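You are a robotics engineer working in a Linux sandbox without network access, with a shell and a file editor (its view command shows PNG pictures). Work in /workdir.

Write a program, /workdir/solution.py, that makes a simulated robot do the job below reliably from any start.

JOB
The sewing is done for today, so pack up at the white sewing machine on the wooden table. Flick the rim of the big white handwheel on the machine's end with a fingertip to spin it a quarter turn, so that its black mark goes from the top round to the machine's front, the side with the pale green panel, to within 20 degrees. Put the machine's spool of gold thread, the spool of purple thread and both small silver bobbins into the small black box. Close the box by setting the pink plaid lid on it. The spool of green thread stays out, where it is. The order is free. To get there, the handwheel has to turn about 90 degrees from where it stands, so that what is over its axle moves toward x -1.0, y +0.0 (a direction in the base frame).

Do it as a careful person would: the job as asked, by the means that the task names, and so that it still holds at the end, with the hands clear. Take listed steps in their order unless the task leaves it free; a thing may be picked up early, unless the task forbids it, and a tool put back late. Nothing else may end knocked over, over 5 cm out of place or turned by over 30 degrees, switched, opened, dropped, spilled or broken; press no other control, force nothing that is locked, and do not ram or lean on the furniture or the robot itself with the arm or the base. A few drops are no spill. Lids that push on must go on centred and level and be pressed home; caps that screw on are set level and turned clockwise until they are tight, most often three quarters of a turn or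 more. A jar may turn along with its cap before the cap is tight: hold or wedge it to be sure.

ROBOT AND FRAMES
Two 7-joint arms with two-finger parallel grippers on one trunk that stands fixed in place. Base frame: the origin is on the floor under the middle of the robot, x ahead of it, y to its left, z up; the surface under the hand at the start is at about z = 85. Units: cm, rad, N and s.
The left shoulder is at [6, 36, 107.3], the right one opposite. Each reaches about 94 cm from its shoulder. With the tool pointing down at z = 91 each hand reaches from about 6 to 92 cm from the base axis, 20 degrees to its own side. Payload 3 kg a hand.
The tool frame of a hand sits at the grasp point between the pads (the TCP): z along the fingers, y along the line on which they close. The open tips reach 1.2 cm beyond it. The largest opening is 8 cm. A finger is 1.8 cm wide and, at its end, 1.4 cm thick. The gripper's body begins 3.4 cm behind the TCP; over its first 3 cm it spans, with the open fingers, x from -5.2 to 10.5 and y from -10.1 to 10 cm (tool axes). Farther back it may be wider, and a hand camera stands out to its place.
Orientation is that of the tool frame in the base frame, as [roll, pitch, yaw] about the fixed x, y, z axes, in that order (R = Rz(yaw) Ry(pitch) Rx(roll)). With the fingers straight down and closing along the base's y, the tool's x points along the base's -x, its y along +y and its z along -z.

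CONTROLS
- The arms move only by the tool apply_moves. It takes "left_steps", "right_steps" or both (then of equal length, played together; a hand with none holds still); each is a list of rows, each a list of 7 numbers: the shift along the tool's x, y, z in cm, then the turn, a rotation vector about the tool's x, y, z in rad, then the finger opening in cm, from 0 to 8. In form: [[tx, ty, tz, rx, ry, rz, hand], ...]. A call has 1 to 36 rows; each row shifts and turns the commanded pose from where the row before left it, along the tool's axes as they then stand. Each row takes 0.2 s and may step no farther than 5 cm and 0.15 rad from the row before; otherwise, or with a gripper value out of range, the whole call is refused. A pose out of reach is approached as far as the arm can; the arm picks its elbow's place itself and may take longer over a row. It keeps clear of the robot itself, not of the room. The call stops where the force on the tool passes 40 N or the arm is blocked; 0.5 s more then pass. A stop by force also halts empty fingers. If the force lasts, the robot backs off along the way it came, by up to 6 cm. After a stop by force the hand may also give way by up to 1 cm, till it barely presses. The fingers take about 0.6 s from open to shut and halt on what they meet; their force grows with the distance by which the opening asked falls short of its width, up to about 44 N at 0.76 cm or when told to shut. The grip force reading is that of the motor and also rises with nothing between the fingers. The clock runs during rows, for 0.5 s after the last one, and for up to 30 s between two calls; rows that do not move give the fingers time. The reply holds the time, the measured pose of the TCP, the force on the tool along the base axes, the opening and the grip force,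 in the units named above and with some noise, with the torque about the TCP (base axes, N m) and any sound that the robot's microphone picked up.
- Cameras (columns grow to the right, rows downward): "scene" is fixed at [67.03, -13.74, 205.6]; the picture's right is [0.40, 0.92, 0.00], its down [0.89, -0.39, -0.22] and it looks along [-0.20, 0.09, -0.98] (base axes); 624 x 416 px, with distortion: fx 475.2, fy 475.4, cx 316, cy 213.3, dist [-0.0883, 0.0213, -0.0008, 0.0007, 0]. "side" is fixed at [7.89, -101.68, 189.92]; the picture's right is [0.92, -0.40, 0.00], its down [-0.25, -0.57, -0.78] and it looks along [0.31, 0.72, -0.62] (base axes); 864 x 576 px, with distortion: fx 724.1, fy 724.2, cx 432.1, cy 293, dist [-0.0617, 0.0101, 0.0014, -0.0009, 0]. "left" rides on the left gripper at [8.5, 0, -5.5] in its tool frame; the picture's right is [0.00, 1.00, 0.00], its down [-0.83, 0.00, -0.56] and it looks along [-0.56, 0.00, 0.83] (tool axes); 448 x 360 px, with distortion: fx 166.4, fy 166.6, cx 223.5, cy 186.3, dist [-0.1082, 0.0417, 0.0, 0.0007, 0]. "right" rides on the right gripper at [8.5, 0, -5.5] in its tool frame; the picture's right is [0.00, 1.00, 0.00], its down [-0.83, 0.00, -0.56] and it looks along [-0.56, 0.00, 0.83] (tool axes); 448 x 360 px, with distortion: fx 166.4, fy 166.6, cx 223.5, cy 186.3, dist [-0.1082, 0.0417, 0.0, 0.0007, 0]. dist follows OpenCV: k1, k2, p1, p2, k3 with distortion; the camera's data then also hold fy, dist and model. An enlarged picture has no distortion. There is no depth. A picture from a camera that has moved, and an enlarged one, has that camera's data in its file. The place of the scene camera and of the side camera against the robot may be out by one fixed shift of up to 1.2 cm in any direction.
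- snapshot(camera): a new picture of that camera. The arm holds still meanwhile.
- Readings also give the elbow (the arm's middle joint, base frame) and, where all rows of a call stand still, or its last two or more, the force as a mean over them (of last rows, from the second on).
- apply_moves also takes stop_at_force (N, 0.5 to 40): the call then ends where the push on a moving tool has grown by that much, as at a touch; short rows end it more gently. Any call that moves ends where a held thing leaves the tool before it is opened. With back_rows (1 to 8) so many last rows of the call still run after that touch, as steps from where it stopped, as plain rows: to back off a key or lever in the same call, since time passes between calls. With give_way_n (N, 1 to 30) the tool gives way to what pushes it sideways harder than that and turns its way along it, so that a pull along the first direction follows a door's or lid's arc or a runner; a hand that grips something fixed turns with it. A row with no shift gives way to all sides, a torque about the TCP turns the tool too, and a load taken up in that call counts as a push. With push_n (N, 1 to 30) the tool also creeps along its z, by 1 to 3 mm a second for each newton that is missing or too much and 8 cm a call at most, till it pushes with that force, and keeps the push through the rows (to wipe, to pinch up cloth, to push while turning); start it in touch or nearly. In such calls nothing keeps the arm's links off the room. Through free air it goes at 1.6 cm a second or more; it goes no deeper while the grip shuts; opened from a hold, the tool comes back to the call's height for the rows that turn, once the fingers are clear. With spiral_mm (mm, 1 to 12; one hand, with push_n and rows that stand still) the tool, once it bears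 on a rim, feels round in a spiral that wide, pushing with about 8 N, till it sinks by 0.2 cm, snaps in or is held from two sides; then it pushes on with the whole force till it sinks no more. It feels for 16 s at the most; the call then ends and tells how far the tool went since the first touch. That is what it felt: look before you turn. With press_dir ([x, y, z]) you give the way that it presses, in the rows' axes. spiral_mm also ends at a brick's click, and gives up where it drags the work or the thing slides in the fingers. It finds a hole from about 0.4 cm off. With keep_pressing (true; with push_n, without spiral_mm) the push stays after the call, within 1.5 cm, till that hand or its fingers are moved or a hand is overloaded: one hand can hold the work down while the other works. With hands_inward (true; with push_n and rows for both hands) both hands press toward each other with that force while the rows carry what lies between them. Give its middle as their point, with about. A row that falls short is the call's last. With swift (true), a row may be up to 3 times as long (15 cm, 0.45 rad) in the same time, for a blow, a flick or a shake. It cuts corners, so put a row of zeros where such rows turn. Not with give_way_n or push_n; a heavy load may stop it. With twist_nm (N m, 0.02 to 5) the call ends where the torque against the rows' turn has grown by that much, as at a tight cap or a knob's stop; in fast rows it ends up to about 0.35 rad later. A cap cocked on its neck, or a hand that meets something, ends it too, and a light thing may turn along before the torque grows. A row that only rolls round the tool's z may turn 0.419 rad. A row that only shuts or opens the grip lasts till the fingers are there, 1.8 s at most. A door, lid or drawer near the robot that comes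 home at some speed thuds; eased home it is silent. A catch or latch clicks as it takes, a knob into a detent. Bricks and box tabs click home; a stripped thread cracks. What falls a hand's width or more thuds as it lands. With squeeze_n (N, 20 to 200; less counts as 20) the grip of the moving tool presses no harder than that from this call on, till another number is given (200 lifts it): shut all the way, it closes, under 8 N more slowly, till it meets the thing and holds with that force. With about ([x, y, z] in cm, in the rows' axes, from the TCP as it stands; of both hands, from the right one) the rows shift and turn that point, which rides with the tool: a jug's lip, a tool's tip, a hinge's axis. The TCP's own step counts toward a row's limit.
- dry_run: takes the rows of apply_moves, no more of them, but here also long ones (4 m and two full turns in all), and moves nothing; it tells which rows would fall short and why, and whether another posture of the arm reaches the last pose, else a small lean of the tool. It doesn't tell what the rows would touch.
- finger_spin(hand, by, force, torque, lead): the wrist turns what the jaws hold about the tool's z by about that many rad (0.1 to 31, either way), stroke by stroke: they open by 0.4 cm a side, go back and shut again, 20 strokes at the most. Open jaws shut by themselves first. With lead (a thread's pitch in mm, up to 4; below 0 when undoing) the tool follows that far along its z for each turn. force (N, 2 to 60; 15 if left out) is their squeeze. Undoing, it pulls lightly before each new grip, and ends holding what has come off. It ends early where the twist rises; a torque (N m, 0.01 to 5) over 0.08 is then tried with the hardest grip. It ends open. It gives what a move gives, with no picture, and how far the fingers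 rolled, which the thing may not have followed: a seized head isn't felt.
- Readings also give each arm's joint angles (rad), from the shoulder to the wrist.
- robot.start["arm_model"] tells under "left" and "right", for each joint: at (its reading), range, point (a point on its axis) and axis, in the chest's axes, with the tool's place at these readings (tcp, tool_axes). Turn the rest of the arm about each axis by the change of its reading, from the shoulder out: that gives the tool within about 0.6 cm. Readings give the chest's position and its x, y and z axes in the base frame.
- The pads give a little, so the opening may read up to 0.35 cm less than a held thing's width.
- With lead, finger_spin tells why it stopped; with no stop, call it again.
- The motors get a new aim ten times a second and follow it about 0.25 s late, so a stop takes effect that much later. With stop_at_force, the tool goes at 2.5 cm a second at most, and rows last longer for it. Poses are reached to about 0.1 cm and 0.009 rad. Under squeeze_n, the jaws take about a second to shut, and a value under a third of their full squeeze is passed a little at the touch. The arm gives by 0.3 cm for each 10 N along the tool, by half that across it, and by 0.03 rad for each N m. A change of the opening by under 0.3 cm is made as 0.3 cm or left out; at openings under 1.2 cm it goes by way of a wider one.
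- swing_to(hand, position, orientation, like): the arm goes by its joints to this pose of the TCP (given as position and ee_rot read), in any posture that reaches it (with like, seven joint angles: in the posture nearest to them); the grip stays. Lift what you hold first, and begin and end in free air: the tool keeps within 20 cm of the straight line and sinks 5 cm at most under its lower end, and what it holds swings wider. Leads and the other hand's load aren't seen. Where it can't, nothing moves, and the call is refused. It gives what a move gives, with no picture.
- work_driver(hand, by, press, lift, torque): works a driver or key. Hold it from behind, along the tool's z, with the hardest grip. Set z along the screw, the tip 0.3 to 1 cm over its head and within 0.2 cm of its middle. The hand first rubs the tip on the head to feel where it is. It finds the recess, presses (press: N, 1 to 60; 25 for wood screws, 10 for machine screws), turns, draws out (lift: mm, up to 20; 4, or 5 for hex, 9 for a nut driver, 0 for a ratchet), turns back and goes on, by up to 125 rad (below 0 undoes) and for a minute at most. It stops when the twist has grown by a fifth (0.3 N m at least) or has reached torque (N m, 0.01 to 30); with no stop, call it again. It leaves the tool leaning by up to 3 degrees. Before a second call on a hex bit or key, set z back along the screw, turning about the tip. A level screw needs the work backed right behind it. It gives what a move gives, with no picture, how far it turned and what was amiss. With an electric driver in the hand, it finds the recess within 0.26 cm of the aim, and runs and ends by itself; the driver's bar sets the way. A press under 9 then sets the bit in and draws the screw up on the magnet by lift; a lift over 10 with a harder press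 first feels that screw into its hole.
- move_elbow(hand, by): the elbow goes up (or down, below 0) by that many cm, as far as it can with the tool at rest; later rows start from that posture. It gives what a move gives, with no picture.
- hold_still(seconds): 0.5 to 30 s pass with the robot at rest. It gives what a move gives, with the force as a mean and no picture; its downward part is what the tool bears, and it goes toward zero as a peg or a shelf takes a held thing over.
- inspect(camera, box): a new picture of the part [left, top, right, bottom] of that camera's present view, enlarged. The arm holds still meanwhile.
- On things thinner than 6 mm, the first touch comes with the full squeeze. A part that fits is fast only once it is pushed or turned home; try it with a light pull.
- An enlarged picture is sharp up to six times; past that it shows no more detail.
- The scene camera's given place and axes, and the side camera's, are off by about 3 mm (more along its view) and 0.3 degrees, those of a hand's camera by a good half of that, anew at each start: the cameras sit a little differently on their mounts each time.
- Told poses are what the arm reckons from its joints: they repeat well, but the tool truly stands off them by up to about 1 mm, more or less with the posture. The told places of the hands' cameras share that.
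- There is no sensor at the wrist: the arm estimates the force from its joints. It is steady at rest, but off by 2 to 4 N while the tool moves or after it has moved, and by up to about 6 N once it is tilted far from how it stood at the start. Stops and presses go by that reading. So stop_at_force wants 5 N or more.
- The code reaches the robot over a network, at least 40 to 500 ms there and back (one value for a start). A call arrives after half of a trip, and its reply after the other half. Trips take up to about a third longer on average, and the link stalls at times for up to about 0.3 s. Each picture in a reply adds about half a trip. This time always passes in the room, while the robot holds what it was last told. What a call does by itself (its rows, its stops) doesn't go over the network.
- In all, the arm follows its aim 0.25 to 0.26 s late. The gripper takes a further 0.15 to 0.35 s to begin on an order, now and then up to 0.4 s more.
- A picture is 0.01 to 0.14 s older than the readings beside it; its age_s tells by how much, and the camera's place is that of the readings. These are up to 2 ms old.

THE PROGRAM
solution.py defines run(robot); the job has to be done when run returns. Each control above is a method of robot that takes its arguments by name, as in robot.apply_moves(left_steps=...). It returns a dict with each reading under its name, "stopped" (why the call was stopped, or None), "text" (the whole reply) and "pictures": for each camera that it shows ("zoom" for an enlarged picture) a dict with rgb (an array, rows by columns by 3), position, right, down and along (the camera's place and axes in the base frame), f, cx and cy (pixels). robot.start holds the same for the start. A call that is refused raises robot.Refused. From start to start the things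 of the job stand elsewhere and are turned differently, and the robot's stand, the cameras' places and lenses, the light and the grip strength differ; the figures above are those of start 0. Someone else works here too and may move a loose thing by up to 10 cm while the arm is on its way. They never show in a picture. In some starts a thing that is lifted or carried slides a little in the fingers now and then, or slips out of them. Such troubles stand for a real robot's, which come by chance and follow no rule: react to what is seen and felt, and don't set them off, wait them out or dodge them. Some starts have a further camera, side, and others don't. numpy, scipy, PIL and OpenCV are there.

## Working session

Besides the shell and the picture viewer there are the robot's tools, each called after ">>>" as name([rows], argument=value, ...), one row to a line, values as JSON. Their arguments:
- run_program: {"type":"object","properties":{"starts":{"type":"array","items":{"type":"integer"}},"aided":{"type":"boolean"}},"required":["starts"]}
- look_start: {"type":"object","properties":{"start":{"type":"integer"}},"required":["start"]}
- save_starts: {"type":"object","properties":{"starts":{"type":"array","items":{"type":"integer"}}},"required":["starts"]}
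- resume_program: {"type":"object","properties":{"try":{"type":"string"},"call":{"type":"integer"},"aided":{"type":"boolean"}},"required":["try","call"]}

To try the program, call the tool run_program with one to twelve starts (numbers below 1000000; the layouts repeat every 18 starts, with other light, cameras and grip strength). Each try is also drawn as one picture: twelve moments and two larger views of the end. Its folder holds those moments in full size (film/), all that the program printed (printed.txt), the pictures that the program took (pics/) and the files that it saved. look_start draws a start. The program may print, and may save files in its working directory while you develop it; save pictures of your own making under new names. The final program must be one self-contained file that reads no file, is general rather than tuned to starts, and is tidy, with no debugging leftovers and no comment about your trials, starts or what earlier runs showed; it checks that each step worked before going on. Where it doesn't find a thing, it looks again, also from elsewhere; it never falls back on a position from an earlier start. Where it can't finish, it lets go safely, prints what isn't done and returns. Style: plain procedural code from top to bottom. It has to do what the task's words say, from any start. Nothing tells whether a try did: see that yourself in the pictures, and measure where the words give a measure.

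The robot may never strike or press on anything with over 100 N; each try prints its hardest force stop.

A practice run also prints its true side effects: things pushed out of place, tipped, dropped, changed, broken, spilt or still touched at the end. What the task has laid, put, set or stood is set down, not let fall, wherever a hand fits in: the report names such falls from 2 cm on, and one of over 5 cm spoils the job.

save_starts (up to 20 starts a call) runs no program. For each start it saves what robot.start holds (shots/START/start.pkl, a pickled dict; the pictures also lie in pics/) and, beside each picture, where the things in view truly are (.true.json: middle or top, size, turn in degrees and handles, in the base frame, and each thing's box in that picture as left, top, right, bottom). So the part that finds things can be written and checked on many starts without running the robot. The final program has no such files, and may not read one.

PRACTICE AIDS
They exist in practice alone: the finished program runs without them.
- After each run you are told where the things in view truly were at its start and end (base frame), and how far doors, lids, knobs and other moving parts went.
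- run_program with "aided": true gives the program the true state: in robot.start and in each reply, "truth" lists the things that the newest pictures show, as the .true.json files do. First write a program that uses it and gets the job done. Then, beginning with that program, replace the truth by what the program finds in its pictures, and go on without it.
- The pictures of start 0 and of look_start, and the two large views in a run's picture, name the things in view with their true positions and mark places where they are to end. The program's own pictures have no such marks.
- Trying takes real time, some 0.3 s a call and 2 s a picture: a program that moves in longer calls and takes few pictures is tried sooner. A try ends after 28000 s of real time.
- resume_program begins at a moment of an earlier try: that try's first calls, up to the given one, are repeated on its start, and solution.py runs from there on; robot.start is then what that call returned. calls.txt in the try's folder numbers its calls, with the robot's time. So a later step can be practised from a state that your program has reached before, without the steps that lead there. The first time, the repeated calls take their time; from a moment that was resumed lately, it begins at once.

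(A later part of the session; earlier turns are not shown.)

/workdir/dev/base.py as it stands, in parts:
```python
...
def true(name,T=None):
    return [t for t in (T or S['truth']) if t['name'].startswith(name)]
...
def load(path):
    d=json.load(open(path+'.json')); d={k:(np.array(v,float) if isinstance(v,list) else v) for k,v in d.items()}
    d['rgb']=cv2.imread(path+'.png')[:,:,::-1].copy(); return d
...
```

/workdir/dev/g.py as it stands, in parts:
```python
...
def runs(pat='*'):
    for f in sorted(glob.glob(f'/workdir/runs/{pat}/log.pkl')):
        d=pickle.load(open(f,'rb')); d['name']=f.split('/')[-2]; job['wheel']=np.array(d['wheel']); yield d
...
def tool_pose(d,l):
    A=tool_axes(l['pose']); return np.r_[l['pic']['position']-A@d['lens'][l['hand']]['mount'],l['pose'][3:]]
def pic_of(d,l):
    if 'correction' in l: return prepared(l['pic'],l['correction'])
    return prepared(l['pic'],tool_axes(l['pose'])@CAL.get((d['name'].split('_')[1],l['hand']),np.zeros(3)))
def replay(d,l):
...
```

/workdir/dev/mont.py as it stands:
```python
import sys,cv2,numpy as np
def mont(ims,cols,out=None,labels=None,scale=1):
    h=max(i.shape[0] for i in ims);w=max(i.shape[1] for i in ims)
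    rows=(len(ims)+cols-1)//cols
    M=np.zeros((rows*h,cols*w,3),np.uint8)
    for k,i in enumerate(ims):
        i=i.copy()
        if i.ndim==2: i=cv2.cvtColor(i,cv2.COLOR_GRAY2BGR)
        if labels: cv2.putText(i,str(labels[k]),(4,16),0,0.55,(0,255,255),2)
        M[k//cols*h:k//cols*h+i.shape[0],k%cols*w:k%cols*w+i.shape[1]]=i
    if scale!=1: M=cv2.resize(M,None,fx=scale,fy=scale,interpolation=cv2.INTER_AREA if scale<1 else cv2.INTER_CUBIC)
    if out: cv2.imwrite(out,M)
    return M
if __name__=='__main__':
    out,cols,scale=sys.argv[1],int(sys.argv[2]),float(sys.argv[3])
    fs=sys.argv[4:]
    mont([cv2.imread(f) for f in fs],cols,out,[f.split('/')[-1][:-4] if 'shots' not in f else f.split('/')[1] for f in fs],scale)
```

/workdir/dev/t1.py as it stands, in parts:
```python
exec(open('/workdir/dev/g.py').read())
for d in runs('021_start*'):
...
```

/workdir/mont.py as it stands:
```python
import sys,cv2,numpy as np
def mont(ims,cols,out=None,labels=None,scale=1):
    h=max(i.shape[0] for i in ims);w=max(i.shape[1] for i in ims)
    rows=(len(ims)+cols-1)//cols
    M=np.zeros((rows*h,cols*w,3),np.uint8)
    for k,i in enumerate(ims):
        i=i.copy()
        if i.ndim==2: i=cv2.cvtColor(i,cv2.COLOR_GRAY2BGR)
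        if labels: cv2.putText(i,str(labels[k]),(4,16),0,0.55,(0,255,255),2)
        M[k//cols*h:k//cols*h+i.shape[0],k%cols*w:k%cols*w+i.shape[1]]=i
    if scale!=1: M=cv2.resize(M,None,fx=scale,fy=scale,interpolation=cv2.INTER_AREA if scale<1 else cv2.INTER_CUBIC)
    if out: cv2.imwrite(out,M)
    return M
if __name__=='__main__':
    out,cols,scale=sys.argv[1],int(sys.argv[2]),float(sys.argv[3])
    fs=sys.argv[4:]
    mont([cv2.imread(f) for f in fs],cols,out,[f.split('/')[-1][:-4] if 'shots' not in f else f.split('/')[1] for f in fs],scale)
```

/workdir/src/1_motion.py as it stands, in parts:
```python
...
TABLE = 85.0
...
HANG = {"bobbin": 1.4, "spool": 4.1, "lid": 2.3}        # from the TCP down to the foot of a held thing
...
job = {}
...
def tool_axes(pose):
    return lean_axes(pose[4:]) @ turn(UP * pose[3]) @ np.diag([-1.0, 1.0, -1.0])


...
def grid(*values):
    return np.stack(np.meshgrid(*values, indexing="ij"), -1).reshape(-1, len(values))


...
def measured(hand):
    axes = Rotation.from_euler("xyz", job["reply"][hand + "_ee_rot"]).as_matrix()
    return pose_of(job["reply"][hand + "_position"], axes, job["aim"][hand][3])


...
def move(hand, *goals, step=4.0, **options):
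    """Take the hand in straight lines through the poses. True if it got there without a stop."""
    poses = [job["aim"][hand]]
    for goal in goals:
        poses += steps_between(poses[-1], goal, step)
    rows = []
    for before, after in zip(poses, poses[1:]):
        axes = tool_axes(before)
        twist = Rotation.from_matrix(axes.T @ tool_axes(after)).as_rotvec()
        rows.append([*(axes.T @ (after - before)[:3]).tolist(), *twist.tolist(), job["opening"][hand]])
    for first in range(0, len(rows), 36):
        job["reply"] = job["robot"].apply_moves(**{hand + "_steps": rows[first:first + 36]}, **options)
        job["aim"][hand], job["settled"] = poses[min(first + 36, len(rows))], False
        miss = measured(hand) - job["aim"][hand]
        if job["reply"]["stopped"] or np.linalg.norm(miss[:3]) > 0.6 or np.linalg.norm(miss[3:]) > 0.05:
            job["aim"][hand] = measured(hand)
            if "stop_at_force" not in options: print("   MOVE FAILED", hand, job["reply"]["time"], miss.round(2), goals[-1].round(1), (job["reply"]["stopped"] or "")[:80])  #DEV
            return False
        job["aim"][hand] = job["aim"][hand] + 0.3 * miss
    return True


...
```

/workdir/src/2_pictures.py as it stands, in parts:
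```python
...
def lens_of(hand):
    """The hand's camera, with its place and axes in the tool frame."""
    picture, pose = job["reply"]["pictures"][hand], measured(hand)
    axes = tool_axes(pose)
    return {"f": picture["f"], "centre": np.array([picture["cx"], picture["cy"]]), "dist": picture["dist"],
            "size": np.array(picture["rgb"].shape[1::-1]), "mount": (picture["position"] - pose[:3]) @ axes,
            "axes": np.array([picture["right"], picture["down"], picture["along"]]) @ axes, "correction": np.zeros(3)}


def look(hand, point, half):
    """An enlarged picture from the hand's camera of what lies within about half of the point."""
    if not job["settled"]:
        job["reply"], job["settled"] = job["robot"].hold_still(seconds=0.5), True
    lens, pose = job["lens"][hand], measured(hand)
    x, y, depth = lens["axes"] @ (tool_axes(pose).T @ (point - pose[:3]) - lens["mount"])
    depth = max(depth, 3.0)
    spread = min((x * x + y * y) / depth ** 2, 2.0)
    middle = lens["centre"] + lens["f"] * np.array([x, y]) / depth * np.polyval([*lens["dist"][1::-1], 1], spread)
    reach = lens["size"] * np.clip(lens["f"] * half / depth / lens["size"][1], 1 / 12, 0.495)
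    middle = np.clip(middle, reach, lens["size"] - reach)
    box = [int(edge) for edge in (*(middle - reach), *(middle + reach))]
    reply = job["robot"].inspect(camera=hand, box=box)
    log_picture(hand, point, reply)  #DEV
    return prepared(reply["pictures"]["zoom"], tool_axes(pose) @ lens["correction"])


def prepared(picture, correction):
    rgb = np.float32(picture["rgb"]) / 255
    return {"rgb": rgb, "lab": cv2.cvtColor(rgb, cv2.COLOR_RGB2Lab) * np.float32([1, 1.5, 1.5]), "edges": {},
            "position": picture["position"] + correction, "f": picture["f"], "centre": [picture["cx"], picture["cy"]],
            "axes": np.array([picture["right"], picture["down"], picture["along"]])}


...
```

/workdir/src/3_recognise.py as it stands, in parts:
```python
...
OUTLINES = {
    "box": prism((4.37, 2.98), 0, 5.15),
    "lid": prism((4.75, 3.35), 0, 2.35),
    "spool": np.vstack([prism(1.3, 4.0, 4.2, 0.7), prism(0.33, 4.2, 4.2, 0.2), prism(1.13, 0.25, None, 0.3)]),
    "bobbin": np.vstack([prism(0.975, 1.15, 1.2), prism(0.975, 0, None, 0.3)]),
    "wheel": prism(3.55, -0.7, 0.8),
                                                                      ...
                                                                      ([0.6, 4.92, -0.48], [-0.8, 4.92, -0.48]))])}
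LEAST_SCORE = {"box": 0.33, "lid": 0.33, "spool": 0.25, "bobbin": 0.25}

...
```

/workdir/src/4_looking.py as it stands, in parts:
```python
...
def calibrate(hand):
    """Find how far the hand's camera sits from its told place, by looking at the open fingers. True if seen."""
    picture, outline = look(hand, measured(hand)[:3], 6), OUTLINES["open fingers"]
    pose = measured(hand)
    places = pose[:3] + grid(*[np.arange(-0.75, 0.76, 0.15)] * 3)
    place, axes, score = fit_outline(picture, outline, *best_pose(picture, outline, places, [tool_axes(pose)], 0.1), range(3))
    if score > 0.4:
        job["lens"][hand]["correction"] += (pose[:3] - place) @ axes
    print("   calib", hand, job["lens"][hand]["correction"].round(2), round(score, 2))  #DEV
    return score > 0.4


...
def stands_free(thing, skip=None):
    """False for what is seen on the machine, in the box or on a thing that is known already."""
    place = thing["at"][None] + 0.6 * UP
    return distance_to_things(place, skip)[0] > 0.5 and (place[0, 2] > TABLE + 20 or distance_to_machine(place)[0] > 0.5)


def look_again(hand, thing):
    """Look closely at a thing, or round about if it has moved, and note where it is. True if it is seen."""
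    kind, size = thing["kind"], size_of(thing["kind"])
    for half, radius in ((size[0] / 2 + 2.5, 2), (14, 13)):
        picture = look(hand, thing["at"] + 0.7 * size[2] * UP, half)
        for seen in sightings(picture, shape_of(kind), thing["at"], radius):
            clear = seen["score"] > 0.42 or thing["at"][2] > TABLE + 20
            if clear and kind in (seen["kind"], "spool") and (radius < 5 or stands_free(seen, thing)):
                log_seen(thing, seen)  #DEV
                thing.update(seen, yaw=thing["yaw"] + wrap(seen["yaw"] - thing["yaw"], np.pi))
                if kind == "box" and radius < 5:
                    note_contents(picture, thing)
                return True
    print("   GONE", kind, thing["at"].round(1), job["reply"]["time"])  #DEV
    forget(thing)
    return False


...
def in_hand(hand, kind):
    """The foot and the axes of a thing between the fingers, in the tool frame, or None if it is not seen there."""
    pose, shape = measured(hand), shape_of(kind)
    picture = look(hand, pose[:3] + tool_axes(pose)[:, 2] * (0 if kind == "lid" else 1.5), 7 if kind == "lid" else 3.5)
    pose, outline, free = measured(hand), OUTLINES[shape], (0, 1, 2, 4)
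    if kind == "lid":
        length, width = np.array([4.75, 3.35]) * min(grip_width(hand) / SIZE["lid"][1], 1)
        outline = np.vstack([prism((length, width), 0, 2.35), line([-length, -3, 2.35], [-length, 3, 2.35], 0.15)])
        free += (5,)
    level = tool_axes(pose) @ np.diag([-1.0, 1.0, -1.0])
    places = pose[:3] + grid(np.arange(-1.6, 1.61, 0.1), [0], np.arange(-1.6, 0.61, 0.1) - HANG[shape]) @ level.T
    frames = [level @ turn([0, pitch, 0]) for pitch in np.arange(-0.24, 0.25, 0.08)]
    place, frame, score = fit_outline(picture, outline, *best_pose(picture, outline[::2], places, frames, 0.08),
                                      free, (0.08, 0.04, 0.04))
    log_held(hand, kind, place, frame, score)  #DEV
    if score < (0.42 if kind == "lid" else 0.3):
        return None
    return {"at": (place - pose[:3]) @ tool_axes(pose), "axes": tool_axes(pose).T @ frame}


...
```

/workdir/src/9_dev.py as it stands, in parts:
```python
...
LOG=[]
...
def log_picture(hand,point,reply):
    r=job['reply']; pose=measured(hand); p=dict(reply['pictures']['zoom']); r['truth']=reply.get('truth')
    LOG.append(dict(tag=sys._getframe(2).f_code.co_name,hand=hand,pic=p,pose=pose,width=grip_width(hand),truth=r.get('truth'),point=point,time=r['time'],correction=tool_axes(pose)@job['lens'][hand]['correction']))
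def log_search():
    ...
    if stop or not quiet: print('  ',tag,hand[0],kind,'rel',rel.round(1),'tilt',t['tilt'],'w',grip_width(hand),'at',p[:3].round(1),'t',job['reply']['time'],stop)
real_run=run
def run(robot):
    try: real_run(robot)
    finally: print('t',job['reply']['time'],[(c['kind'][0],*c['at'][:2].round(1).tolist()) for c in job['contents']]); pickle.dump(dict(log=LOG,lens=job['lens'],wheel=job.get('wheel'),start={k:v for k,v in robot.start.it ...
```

```bash
cd /workdir && python - <<'E'
def sub(p,a,b):
    s=open(p).read(); assert s.count(a)==1,(p,a,s.count(a)); open(p,'w').write(s.replace(a,b))
p='src/2_pictures.py'
sub(p,''' @ axes, "correction": np.zeros(3)}''',''' @ axes}''')
sub(p,'''    log_picture(hand, point, reply)  #DEV
    return prepared(reply["pictures"]["zoom"], tool_axes(pose) @ lens["correction"])''','''    log_picture(hand, point, reply)  #DEV
    return prepared(reply["pictures"]["zoom"], pose[:3] + tool_axes(pose) @ lens["mount"])''')
sub(p,'def prepared(picture, correction):','def prepared(picture, position):')
sub(p,'"position": picture["position"] + correction,','"position": position,')
p='src/4_looking.py'
sub(p,'''job["lens"][hand]["correction"] += (pose[:3] - place) @ axes''','''job["lens"][hand]["mount"] += (pose[:3] - place) @ axes''')
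sub(p,'''job["lens"][hand]["correction"].round(2)''','''job["lens"][hand]["mount"].round(2)''')
sub(p,'''            clear = seen["score"] > 0.42 or thing["at"][2] > TABLE + 20
            if clear and kind in (seen["kind"], "spool") and (radius < 5 or stands_free(seen, thing)):
''','''            if radius < 5 and seen["kind"] == "spool":
                seen["kind"] = kind
            clear = seen["score"] > 0.42 or thing["at"][2] > TABLE + 20
            if clear and kind in (seen["kind"], "spool") and (radius < 5 or stands_free(seen, thing)):
''')
sub('src/3_recognise.py','"spool": 0.25, "bobbin": 0.25}','"spool": 0.22, "bobbin": 0.25}')
sub(p,'''    picture = look(hand, pose[:3] + tool_axes(pose)[:, 2] * (0 if kind == "lid" else 1.5), 7 if kind == "lid" else 3.5)
    pose, outline, free = measured(hand), OUTLINES[shape], (0, 1, 2, 4)
''','''    picture = look(hand, pose[:3] + tool_axes(pose)[:, 2] * (0 if kind == "lid" else 1.5), 7 if kind == "lid" else 3.5)
    pose, outline, free = measured(hand), OUTLINES[shape], (0, 1, 2, 4)
''')
sub(p,'''grid(np.arange(-1.6, 1.61, 0.1), [0], np.arange(-1.6, 0.61, 0.1) - HANG[shape])''','''grid(np.arange(-1.6, 1.61, 0.1), [-0.1, 0, 0.1], np.arange(-1.6, 0.61, 0.1) - HANG[shape])''')
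p='src/9_dev.py'
sub(p,'''correction=tool_axes(pose)@job['lens'][hand]['correction']''','''position=pose[:3]+tool_axes(pose)@job['lens'][hand]['mount']''')
sub(p,'''real_run=run
def run(robot):
    try: real_run(robot)''','''MOVES=[]
class Spy:
    def __init__(s,r): s.r=r
    def __getattr__(s,n):
        f=getattr(s.r,n)
        if n not in('apply_moves','swing_to','move_elbow'): return f
        def g(**k):
            r=f(**k); MOVES.append(dict({a:b for a,b in r.items() if a not in('pictures','text')},call=n,args=k,who=[sys._getframe(i).f_code.co_name for i in (2,3)])); return r
        return g
real_run=run
def run(robot):
    try: real_run(Spy(robot))''')
sub(p,'dict(log=LOG,','dict(log=LOG,moves=MOVES,')
sub('src/1_motion.py','''miss.round(2), goals[-1].round(1), (job["reply"]["stopped"] or "")[:80])''','''miss[:3].round(1), goals[-1].round(1), "elbow", job["reply"][hand + "_elbow"], (job["reply"]["stopped"] or "")[28:80])''')
p='dev/g.py'
sub(p,'''    A=tool_axes(l['pose']); return''','''    if 'position' in l: return l['pose']
    A=tool_axes(l['pose']); return''')
sub(p,'''    if 'correction' in l: return prepared(l['pic'],l['correction'])
    return prepared(l['pic'],tool_axes''','''    if 'position' in l: return prepared(l['pic'],l['position'])
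    if 'correction' in l: return prepared(l['pic'],l['pic']['position']+l['correction'])
    return prepared(l['pic'],l['pic']['position']+tool_axes''')
E
./build.sh; python - <<'E'
import json,glob
for s in range(18):
    T={}
    for f in glob.glob(f'/workdir/shots/{s}/**/*.true.json',recursive=True):
        d=json.load(open(f)); d=d['things'] if isinstance(d,dict) and 'things' in d else d
        for t in d: T[t['name']+(str(round(t['centre'][0])) if t['name']=='bobbin' else '')]=[round(x) for x in t['centre'][:2]]
    print(s,{k[:9]:v for k,v in T.items() if any(w in k for w in('wheel','box','bobbin','thread spool'))})
E
```

```text
1232 solution.py
0 {'handwheel': [79, 2], 'bobbin66': [66, 31], 'black pin': [36, -3], 'bobbin52': [52, 14], 'thread sp': [50, -40], 'plaid box': [42, 11]}
1 {'handwheel': [74, 2], 'bobbin48': [48, 11], 'black pin': [42, -4], 'bobbin59': [59, 24], 'thread sp': [52, -37], 'plaid box': [50, 22]}
2 {'handwheel': [79, 2], 'bobbin65': [65, 6], 'black pin': [33, -3], 'bobbin38': [38, 25], 'thread sp': [31, -17], 'plaid box': [38, 8]}
3 {'handwheel': [69, -3], 'bobbin52': [52, 2], 'black pin': [36, -6], 'bobbin45': [45, -2], 'thread sp': [27, -8], 'plaid box': [25, 8]}
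4 {'handwheel': [69, 2], 'bobbin56': [56, 9], 'black pin': [24, -9], 'bobbin31': [31, 25], 'thread sp': [32, -19], 'plaid box': [25, 6]}
5 {'handwheel': [69, 7], 'bobbin28': [28, 20], 'black pin': [22, -5], 'bobbin55': [55, 12], 'thread sp': [40, -5], 'plaid box': [38, 13]}
6 {'handwheel': [74, 17], 'bobbin44': [44, 32], 'black pin': [34, 13], 'bobbin51': [51, 22], 'thread sp': [42, -23], 'plaid box': [32, 30]}
7 {'handwheel': [84, 7], 'bobbin55': [55, 13], 'black pin': [40, -6], 'bobbin70': [70, 34], 'thread sp': [52, -34], 'plaid box': [39, 12]}
8 {'handwheel': [69, 2], 'bobbin40': [40, 27], 'black pin': [41, -1], 'bobbin36': [36, 22], 'thread sp': [30, -11], 'plaid box': [26, 9]}
9 {'handwheel': [84, 7], 'bobbin53': [53, 7], 'black pin': [48, -3], 'bobbin60': [60, 16], 'thread sp': [48, -12], 'plaid box': [45, 17]}
10 {'handwheel': [74, 7], 'bobbin61': [61, 19], 'black pin': [42, -5], 'bobbin57': [57, 31], 'thread sp': [29, -25], 'plaid box': [40, 21]}
11 {'handwheel': [74, 7], 'bobbin36': [36, 24], 'black pin': [40, -9], 'bobbin41': [41, 23], 'thread sp': [32, -20], 'plaid box': [27, 2]}
12 {'handwheel': [69, 7], 'bobbin50': [50, 13], 'black pin': [27, -9], 'bobbin43': [43, 6], 'thread sp': [38, -32], 'plaid box': [28, 4]}
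13 {'handwheel': [79, 2], 'bobbin49': [49, -4], 'black pin': [36, -12], 'bobbin42': [42, 20], 'thread sp': [35, -4], 'plaid box': [33, 10]}
14 {'handwheel': [69, -3], 'bobbin42': [42, -5], 'black pin': [23, 2], 'bobbin56': [56, 29], 'thread sp': [24, -7], 'plaid box': [30, 15]}
15 {'handwheel': [74, 7], 'bobbin41': [41, 18], 'black pin': [29, -10], 'bobbin47': [47, 25], 'thread sp': [36, -27], 'plaid box': [30, 8]}
16 {'handwheel': [69, 2], 'bobbin56': [56, 31], 'black pin': [23, -3], 'bobbin34': [34, 0], 'thread sp': [45, -32], 'plaid box': [30, 13]}
17 {'handwheel': [69, 2], 'bobbin53': [53, 28], 'black pin': [36, -6], 'bobbin40': [40, 28], 'thread sp': [27, -34], 'plaid box': [29, 18]}
```

>>> run_program(starts=[22,3,14,0], aided=true)

```text
start 22: the program ran to its end; ended at 476 s after 276 calls; force stops 0; side effects: none; picture: runs/022_start22/film.png
truly, at the start (base frame, cm): handwheel middle [69.0, 1.9, 109.0], turned to -0.0 degrees (shut 0.0, open 360.0); bobbin middle [55.5, 8.6, 85.6], turned 166.0 degrees; black pin box middle [23.8, -8.8, 87.6], turned -152.0 degrees; bobbin middle [31.3, 24.9, 85.6], turned 1.0 degrees; gold topstitching thread middle [71.5, 10.0, 116.6], turned -90.0 degrees; thread spool middle [31.7, -19.3, 87.1], turned -65.0 degrees; plaid box lid middle [25.1, 6.0, 86.2], turned -4.0 degrees; stitch dial middle [58.5, 11.7, 107.2], turned to -40.0 degrees (shut -40.0, open 40.0)
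truly, at the end (base frame, cm): handwheel middle [69.0, 1.9, 109.0], turned to 94.3 degrees (shut 0.0, open 360.0); bobbin middle [25.8, -6.9, 86.0], turned 108.0 degrees; black pin box middle [23.6, -9.3, 87.6], turned -153.0 degrees; bobbin middle [26.8, -8.8, 86.0], turned -72.0 degrees; gold topstitching thread middle [23.7, -7.9, 87.5], turned -108.0 degrees; thread spool middle [23.4, -10.8, 87.5], turned -77.0 degrees; plaid box lid middle [23.6, -9.3, 89.6], turned 27.0 degrees; start and stop key middle [61.4, 37.0, 104.0], slid to -0.0 (shut 0.0, open 0.2)
truly, parts that move: handwheel turns from 0 (shut) to 360 (open) degrees: -0 at the start, -0 to 94.3 on the way, 94.3 at the end; stitch dial turns from -40 (shut) to 40 (open) degrees: -40 at the start, -40 to -40 on the way, -40 at the end; presser foot lever turns from 0 (shut) to 45 (open) degrees: 0 at the start, 0 to 0 on the way, 0 at the end; start and stop key slides from 0 (shut) to 2 (open) mm: -0 at the start, -0 to -0 on the way, -0 at the end; sewing machine power key slides from 0 (shut) to 2 (open) mm: -0 at the start, -0 to -0 on the way, -0 at the end; iron heat dial turns from 0 (shut) to 270 (open) degrees: 0 at the start, 0 to 0 on the way, 0 at the end
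   calib left [ 8.52 -0.04 -5.41] 0.69
   calib right [ 8.55  0.05 -5.63] 0.65
   SEARCH t 20.4 #12 gold(72,10|0.37) box(24,-9|0.53) lid(25,6|0.60) green(35,-30|0.86) spool(32,-19|0.65) bobbin(56,9|0.65) bobbin(31,25|0.50)
   wheel -3 (8) score 0.41 moved [-0.2  0.  -0. ] err [-0.02  0.1  -0.02] -0.0
   wheel 96 (6) score 0.42 moved [ 0.  0. -0.] err [-0.01  0.12 -0.06] 94.3
   MOVE FAILED left 69.0 [ 0.6  2.  15.6] [35.4 26.  99.  -2.9 -0.3 -0.1] elbow [-0.01, 54.21, 133.69] ): the arm was blocked (forearm on something outside
   TRAVEL FAILED left [35.4 26.  99.  -2.9 -0.3 -0.1] False
   MOVE FAILED left 80.1 [ 0.5  1.8 14.9] [35.4 26.  99.  -2.9 -0.3 -0.1] elbow [-0.68, 53.01, 134.4] ): the arm was blocked; the commanded pose is now th
   MOVE FAILED left 89.7 [ 0.1  0.5 10.2] [35.4 26.  99.  -2.9 -0.3 -0.1] elbow [0.92, 53.32, 134.51] : the arm was blocked (forearm on something outside)
   TRAVEL FAILED left [35.4 26.  99.  -2.9 -0.3 -0.1] False
   gripped yaw -2.9 lean 0.30 l bobbin rel [-0.1  0.   1.1] tilt 0 w 1.95 at [31.7 24.9 86.6] t 119.2 
   set aside l bobbin rel [-0.  -0.   1.1] tilt 0 w 1.95 at [40.3 15.1 86.6] t 126.8 
   gripped yaw 0.0 lean 0.42 l bobbin rel [ 0.  -0.   1.2] tilt 0 w 1.95 at [55.   8.6 86.7] t 197.4 
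   set aside l bobbin rel [ 0.1 -0.   1.2] tilt 0 w 1.95 at [43.6 15.  86.8] t 205.8 stopped in row 5 (left hand): the force on the tool changed 
   gripped yaw -0.8 lean 0.20 l gold rel [0.4 0.  1.7] tilt 0 w 2.48 at [ 71.6   9.9 118.3] t 292.3 
   set aside l gold rel [0.4 0.  1.7] tilt 0 w 2.48 at [44.3  9.  88.9] t 302.6 
   seen purple [ 31.7 -19.4  85. ] -> [ 31.7 -19.3  85. ] score 0.65 err 0.04 t 350.8 #44
   set aside l purple rel [-0. -0.  2.] tilt 0 w 2.51 at [ 40.3 -15.   89.1] t 375.7 
   spot purple [-1.  -1.2  0.  89.6] margin 0.19
   lid width 6.73
   lid on: z 0.02 tilt 0.005 score 0.68 [-0.1 -0.4]
All done.
t 475.4 [('s', 0.7, 1.2), ('s', -0.9, -1.3), ('b', 3.0, -1.0), ('b', 3.0, 1.1)]

start 3: the program ran to its end; ended at 331 s after 239 calls; force stops 0; side effects: none; picture: runs/022_start3/film.png
truly, at the start (base frame, cm): handwheel middle [69.0, -3.1, 109.0], turned to -0.0 degrees (shut 0.0, open 360.0); bobbin middle [51.9, 2.5, 85.6], turned 18.0 degrees; black pin box middle [36.0, -6.3, 87.6], turned 115.0 degrees; bobbin middle [45.0, -2.4, 85.6], turned 76.0 degrees; gold topstitching thread middle [71.5, 5.0, 116.6], turned -90.0 degrees; thread spool middle [27.4, -8.1, 87.1], turned -52.0 degrees; plaid box lid middle [24.8, 8.1, 86.2], turned 165.0 degrees
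truly, at the end (base frame, cm): handwheel middle [69.0, -3.1, 109.0], turned to 92.9 degrees (shut 0.0, open 360.0); bobbin middle [33.4, -4.4, 86.0], turned 22.0 degrees; black pin box middle [36.0, -6.4, 87.6], turned 114.0 degrees; bobbin middle [36.1, -3.2, 86.0], turned 68.0 degrees; gold topstitching thread middle [34.6, -6.6, 87.5], turned -21.0 degrees; thread spool middle [37.3, -6.6, 87.5], turned -56.0 degrees; plaid box lid middle [35.9, -6.4, 89.6], turned 114.0 degrees
truly, parts that move: handwheel turns from 0 (shut) to 360 (open) degrees: -0 at the start, -0 to 92.9 on the way, 92.9 at the end; stitch dial turns from -40 (shut) to 40 (open) degrees: -40 at the start, -40 to -40 on the way, -40 at the end; presser foot lever turns from 0 (shut) to 45 (open) degrees: 0 at the start, 0 to 0 on the way, 0 at the end; start and stop key slides from 0 (shut) to 2 (open) mm: -0 at the start, -0 to -0 on the way, -0 at the end; iron heat dial turns from 0 (shut) to 270 (open) degrees: 0 at the start, 0 to 0 on the way, 0 at the end; sewing machine power key slides from 0 (shut) to 2 (open) mm: -0 at the start, -0 to -0 on the way, -0 at the end
   calib left [ 8.65 -0.05 -5.56] 0.62
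   calib right [ 8.5  -0.23 -5.28] 0.67
   SEARCH t 16.6 #12 gold(72,5|0.38) box(36,-6|0.60) lid(25,8|0.52) purple(27,-8|0.89) green(35,-35|0.88) bobbin(52,2|0.65) bobbin(45,-2|0.53)
   wheel -2 (7) score 0.44 moved [-0.   0.2 -0. ] err [-0.    0.11 -0.04] -0.0
   wheel 94 (7) score 0.44 moved [-0.  0. -0.] err [-0.02  0.13 -0.07] 92.9
   wall score 0.34 box err 0.15 t 137.4 #29
   gripped yaw -0.8 lean 0.30 l gold rel [ 0.5 -0.   1.6] tilt 0 w 2.48 at [ 71.5   5.  118.3] t 166.4 
   set aside l gold rel [ 0.4 -0.   1.7] tilt 0 w 2.48 at [44.2  5.9 88.8] t 175.3 
   held gold rel [-0.02 -0.03 -0.05] tilt 0.03 score 0.45 err 0.07 t 195.0 #36
   lid width 6.77
   set aside r lid rel [-0.1  0.   1.1] tilt 0 w 6.78 at [29.7  6.  87.3] t 276.1 stopped in row 6 (right hand): the force on the tool changed
   lid width 6.73
   held lid rel [-0.66 -0.17  1.47] tilt 0.03 score 0.53 err 1.40 t 307.3 #55
   over l lid rel [-0.1 -0.1  1.4] tilt 8 w 6.77 at [37.3 -6.3 95.8] t 311.4 
   held lid rel [-0.04  0.01  0.44] tilt 0.01 score 0.65 err 0.10 t 320.9 #58
   wall score 0.29 box err 0.38 t 320.9 #59
   lid on: z -0.02 tilt 0.013 score 0.63 [-0.4  0.1]
All done.
t 330.5 [('s', -0.7, -1.2), ('s', 0.4, 1.3), ('b', 2.9, 1.5), ('b', 2.9, -1.5)]

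start 14: the program ran to its end; ended at 394 s after 252 calls; force stops 0; side effects: none; picture: runs/022_start14/film.png
truly, at the start (base frame, cm): handwheel middle [69.0, -3.1, 109.0], turned to -0.0 degrees (shut 0.0, open 360.0); bobbin middle [41.5, -4.8, 85.6], turned -17.0 degrees; black pin box middle [23.2, 1.8, 87.6], turned 143.0 degrees; bobbin middle [55.9, 29.3, 85.6], turned 22.0 degrees; gold topstitching thread middle [71.5, 5.0, 116.6], turned -90.0 degrees; thread spool middle [24.0, -7.2, 87.1], turned -177.0 degrees; plaid box lid middle [30.1, 15.2, 86.2], turned 56.0 degrees; stitch dial middle [58.5, 6.7, 107.2], turned to -40.0 degrees (shut -40.0, open 40.0); presser foot lever middle [62.0, 24.9, 103.2], turned to 0.0 degrees (shut 0.0, open 45.0)
truly, at the end (base frame, cm): handwheel middle [69.0, -3.1, 109.0], turned to 89.6 degrees (shut 0.0, open 360.0); bobbin middle [27.1, 1.3, 86.0], turned 63.0 degrees; black pin box middle [23.9, 2.2, 87.6], turned 143.0 degrees; bobbin middle [25.7, -0.5, 86.0], turned 80.0 degrees; gold topstitching thread middle [25.1, 2.8, 87.5], turned -37.0 degrees; thread spool middle [22.3, 1.8, 87.5], turned -153.0 degrees; plaid box lid middle [23.8, 2.1, 89.6], turned 143.0 degrees
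truly, parts that move: handwheel turns from 0 (shut) to 360 (open) degrees: -0 at the start, -0 to 89.6 on the way, 89.6 at the end; stitch dial turns from -40 (shut) to 40 (open) degrees: -40 at the start, -40 to -40 on the way, -40 at the end; presser foot lever turns from 0 (shut) to 45 (open) degrees: 0 at the start, 0 to 0 on the way, 0 at the end; start and stop key slides from 0 (shut) to 2 (open) mm: -0 at the start, -0 to -0 on the way, -0 at the end; iron heat dial turns from 0 (shut) to 270 (open) degrees: 0 at the start, 0 to 0 on the way, 0 at the end
   calib left [ 8.42  0.06 -5.47] 0.66
   calib right [ 8.59 -0.09 -5.68] 0.68
   SEARCH t 17.9 #12 gold(71,5|0.41) box(23,2|0.55) lid(30,15|0.55) green(35,-35|0.89) purple(24,-7|0.87) bobbin(56,29|0.62) bobbin(41,-5|0.56)
   wheel -3 (6) score 0.44 moved [ 0.4 -0.1 -0.1] err [ 0.01  0.04 -0.05] -0.0
   wheel 90 (6) score 0.43 moved [-0. -0. -0.] err [-0.    0.01 -0.1 ] 89.6
   gripped yaw 0.0 lean 0.42 l bobbin rel [-0.1 -0.   1.2] tilt 0 w 1.94 at [55.4 29.4 86.7] t 114.1 
   set aside l bobbin rel [ 0.  -0.   1.3] tilt 1 w 1.94 at [43.5  6.  86.8] t 123.0 
   gripped yaw -0.8 lean 0.30 l gold rel [ 0.5 -0.   1.6] tilt 0 w 2.48 at [ 71.5   5.  118.3] t 213.7 
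   set aside l gold rel [ 0.4 -0.   1.7] tilt 0 w 2.48 at [44.3  6.1 88.8] t 223.8 
   lifted l purple rel [-0.  -0.1  2.5] tilt 0 w 2.56 at [24.  -7.2 99. ] t 291.9 
   lid width 6.66
   seat r lid rel [-0.  -0.1  1.1] tilt 1 w 6.73 at [23.5  2.  91.5] t 360.3 stopped in row 1 (right hand): the held thing left the tool;
   wall score 0.29 box err 0.47 t 381.2 #62
   lid on: z 0.12 tilt 0.015 score 0.67 [0.4 0. ]
All done.
t 393.4 [('s', 1.0, 1.2), ('s', -0.6, -1.3), ('b', -3.0, 1.0), ('b', -3.0, -1.2)]

start 0: the program ran to its end; ended at 414 s after 237 calls; force stops 0; side effects: none; picture: runs/022_start0/film.png
truly, at the start (base frame, cm): handwheel middle [79.0, 1.9, 109.0], turned to -0.0 degrees (shut 0.0, open 360.0); bobbin middle [65.6, 31.3, 85.6], turned 40.0 degrees; black pin box middle [35.5, -3.4, 87.6], turned 7.0 degrees; bobbin middle [51.9, 14.0, 85.6], turned 64.0 degrees; gold topstitching thread middle [81.5, 10.0, 116.6], turned -90.0 degrees; thread spool middle [49.5, -40.4, 87.1], turned 118.0 degrees; plaid box lid middle [42.1, 10.9, 86.2], turned 122.0 degrees
truly, at the end (base frame, cm): handwheel middle [79.0, 1.9, 109.0], turned to 94.9 degrees (shut 0.0, open 360.0); bobbin middle [38.2, -2.1, 86.0], turned -37.0 degrees; black pin box middle [35.3, -3.8, 87.6], turned 7.0 degrees; bobbin middle [38.5, -4.5, 86.0], turned -20.0 degrees; gold topstitching thread middle [36.1, -4.9, 87.5], turned 40.0 degrees; thread spool middle [34.2, -2.7, 87.5], turned -145.0 degrees; plaid box lid middle [35.3, -3.8, 89.6], turned -173.0 degrees
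truly, parts that move: handwheel turns from 0 (shut) to 360 (open) degrees: -0 at the start, -0 to 94.9 on the way, 94.9 at the end; stitch dial turns from -40 (shut) to 40 (open) degrees: -40 at the start, -40 to -40 on the way, -40 at the end; sewing machine power key slides from 0 (shut) to 2 (open) mm: -0 at the start, -0 to -0 on the way, -0 at the end; iron heat dial turns from 0 (shut) to 270 (open) degrees: 0 at the start, 0 to 0 on the way, 0 at the end; presser foot lever turns from 0 (shut) to 45 (open) degrees: 0 at the start, 0 to 0 on the way, 0 at the end; presser foot slides from 0 (shut) to 10 (open) mm: 0 at the start, 0 to 0 on the way, 0 at the end
   calib left [ 8.6   0.13 -5.63] 0.61
   calib right [ 8.52 -0.19 -5.92] 0.68
   SEARCH t 21.6 #12 gold(81,10|0.37) box(35,-3|0.61) lid(42,11|0.54) purple(49,-40|0.90) green(45,-30|0.89) bobbin(65,31|0.61) bobbin(52,14|0.54)
   wheel -3 (7) score 0.46 moved [0.1 0.3 0.1] err [0.   0.15 0.07] -0.0
   wheel 96 (7) score 0.46 moved [-0. -0. -0.] err [-0.02  0.13  0.06] 94.9
   gripped yaw 0.0 lean 0.42 l bobbin rel [0.  0.  1.1] tilt 0 w 1.94 at [65.2 31.3 86.6] t 128.9 
   set aside l bobbin rel [-0.   0.   1.2] tilt 0 w 1.94 at [53.5 21.  86.6] t 137.4 
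   gripped yaw -3.1 lean 0.55 l gold rel [-0.8  0.   1.2] tilt 0 w 2.58 at [ 81.5  10.  118. ] t 240.2 
   set aside l gold rel [-0.6  0.   1.2] tilt 9 w 2.58 at [54.3  9.  88.6] t 249.6 
   spot purple [-1.   1.2  0.  89.6] margin 0.19
   lid width 6.75
   MOVE FAILED left 395.9 [0.5 0.6 0. ] [35.3 -3.5 92.6  0.1 -0.1 -0.1] elbow [12.51, 29.0, 138.48] : the held thing left the tool; the commanded pose i
   MOVE FAILED left 398.7 [0.  0.  0.2] [35.1 -3.8 92.1  0.1 -0.  -0. ] elbow [13.21, 28.29, 138.19] : the held thing left the tool; the commanded pose i
   level l lid rel [-0.2  0.   1.4] tilt 2 w 6.7 at [35.2 -3.8 92.3] t 398.7 stopped in row 1 (left hand): the held thing left the tool; 
   lid on: z 0.06 tilt 0.014 score 0.65 [-0.2 -0.4]
All done.
t 414.2 [('s', 0.6, -1.2), ('s', -1.0, 1.2), ('b', 3.0, 1.3), ('b', 3.1, -1.1)]
```

```bash
cd /workdir && cat > dev/t1.py <<'E'
exec(open('/workdir/dev/g.py').read())
for d in runs('022_start*'):
    M=d['moves']; print(d['name'],'wheel',d['wheel'],'left elbow y max',max(m['left_elbow'][1] for m in M),'right min',min(m['right_elbow'][1] for m in M))
    prev=None
    for i,m in enumerate(M):
        h='left'
        if 'left_steps' in m['args'] and len(m['args']['left_steps'])>6 and ('22' in d['name'][4:] and m['time']<230 or m['left_elbow'][1]>42):
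            print('  ',i,m['time'],m['who'],len(m['args']['left_steps']),np.array(m['left_position']).round(0),np.array(m['left_ee_rot']),'elb',np.array(m['left_elbow']).round(0),np.array(m['left_joint angles']))
print(d['start']['arm_model']['left'])
E
python dev/t1.py | cut -c1-200
```

```text
022_start0 wheel [ 78.98   2.03 109.06] left elbow y max 39.81 right min -39.61
022_start14 wheel [ 69.    -3.09 108.9 ] left elbow y max 38.11 right min -43.09
022_start22 wheel [ 68.99   2.02 108.94] left elbow y max 54.21 right min -38.9
   13 69.0 ['travel', 'approach'] 28 [ 36.  28. 115.] [-3.01  0.2   0.84] elb [ -0.  54. 134.] [ 1.   -0.82 -0.61  2.44 -0.25  1.59 -1.71]
   14 74.0 ['park', 'travel'] 20 [ 38.  36. 142.] [-3.14  0.   -3.14] elb [ -2.  40. 139.] [ 0.31 -0.52 -0.17  1.64 -0.09  2.01  0.12]
   15 80.1 ['travel', 'approach'] 28 [ 36.  28. 114.] [-3.02  0.21  0.78] elb [ -1.  53. 134.] [ 0.95 -0.8  -0.58  2.46 -0.22  1.57 -1.8 ]
   17 89.7 ['travel', 'approach'] 8 [ 36.  26. 109.] [-3.1   0.29  0.38] elb [  1.  53. 135.] [ 1.   -0.77 -0.65  2.55 -0.23  1.47 -2.17]
   18 95.4 ['park', 'travel'] 24 [ 38.  36. 142.] [ 3.14  0.   -3.14] elb [ -2.  39. 139.] [ 0.2  -0.51 -0.11  1.64 -0.06  2.01  0.08]
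   19 102.0 ['travel', 'approach'] 28 [36. 26. 99.] [-3.14  0.31  0.26] elb [  4.  52. 136.] [ 1.05 -0.66 -0.81  2.72 -0.29  1.18 -2.32]
   22 117.1 ['feel_toward', 'take'] 9 [32. 25. 87.] [-3.14  0.3   0.26] elb [ 10.  45. 138.] [ 1.19 -0.38 -0.99  2.93 -0.25  0.71 -2.4 ]
   34 140.2 ['feel_toward', 'take'] 9 [40. 15. 86.] [3.14 0.   0.26] elb [ 13.  32. 139.] [ 1.39 -0.01 -0.84  2.73 -0.01  0.41 -2.32]
   39 149.6 ['travel', 'look_into_box'] 12 [ 21.  -3. 103.] [-3.14 -0.   -1.09] elb [ 12.  41. 139.] [ 1.79 -0.42 -0.56  2.56 -0.27  0.96 -2.81]
   41 160.3 ['feel_toward', 'stow'] 13 [ 24. -10.  87.] [ 3.14  0.   -1.08] elb [  7.  21. 136.] [ 1.84  0.24 -0.62  2.42  0.27  0.55 -3.23]
   47 182.5 ['travel', 'approach'] 36 [ 50.   9. 103.] [-3.14  0.42 -3.14] elb [  9.  35. 140.] [ 0.77 -0.17 -0.19  2.48 -0.53  0.53  1.  ]
   51 195.1 ['feel_toward', 'take'] 9 [55.  9. 87.] [ 3.14  0.42 -3.14] elb [ 20.  26. 135.] [ 0.78  0.33 -0.32  2.36 -0.75  0.14  1.22]
   63 219.9 ['feel_toward', 'take'] 9 [44. 15. 86.] [-3.14 -0.   -3.14] elb [ 15.  30. 138.] [ 0.89  0.08 -0.37  2.62  0.08  0.45  0.44]
   68 229.3 ['travel', 'look_into_box'] 10 [ 27. -15. 103.] [ 3.14 -0.    2.06] elb [ 10.  27. 138.] [ 1.25  0.06 -0.07  2.11  0.    0.98  0.09]
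   141 422.1 ['travel', 'approach'] 10 [25.  6. 99.] [3.14 0.   3.08] elb [  2.  42. 139.] [ 1.01 -0.48 -0.01  2.78 -0.01  0.84  0.95]
   159 474.4 ['park', 'do_job'] 18 [ 38.  36. 142.] [-3.14 -0.    3.14] elb [  2.  49. 137.] [ 0.97 -0.64 -0.48  1.61 -0.32  2.09  0.41]
022_start3 wheel [ 68.98  -2.97 108.93] left elbow y max 46.11 right min -37.12
   96 249.5 ['park', 'travel'] 16 [ 38.  36. 142.] [-3.14  0.   -3.14] elb [  0.  46. 138.] [ 0.76 -0.59 -0.4   1.63 -0.24  2.05  0.31]
   129 329.6 ['park', 'do_job'] 17 [ 38.  36. 142.] [-3.13  0.    3.14] elb [ -1.  44. 138.] [ 0.62 -0.56 -0.34  1.63 -0.19  2.03  0.24]
{'at': [0.53809, -0.32725, 0.14294, 1.34478, 0.05341, 2.1204, 0.70162], 'range': [[-2.86234, 2.86234], [-1.72788, 1.72788], [-2.86234, 2.86234], [0.10472, 3.03687], [-2.86234, 2.86234], [-0.57596, 3.1
```

```bash
cd /workdir && ls runs/022_start22/film; python mont.py v/a.png 2 0.9 shots/4/pics/*side*.png shots/3/pics/*side*.png 2>&1 | tail -1; ls shots/4/pics shots/3/pics shots/0/pics
```

```text
00_0s.png
01_22s.png
02_64s.png
03_90s.png
04_114s.png
05_144s.png
06_171s.png
07_214s.png
08_269s.png
09_333s.png
10_391s.png
11_476s.png
shots/0/pics:
000_left.json
000_left.png
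000_left.true.json
000_right.json
000_right.png
000_right.true.json
000_scene.json
000_scene.png
000_scene.true.json
000_side.json
000_side.png
000_side.true.json

shots/3/pics:
000_left.json
000_left.png
000_left.true.json
000_right.json
000_right.png
000_right.true.json
000_scene.json
000_scene.png
000_scene.true.json
000_side.json
000_side.png
000_side.true.json

shots/4/pics:
000_left.json
000_left.png
000_left.true.json
000_right.json
000_right.png
000_right.true.json
000_scene.json
000_scene.png
000_scene.true.json
000_side.json
000_side.png
000_side.true.json
```

```bash
cd /workdir && python mont.py v/a.png 2 1 shots/4/pics/000_side.png shots/0/pics/000_side.png runs/022_start22/film/03_90s.png runs/021_start22/film/03*.png
```

```text
(no output)
```

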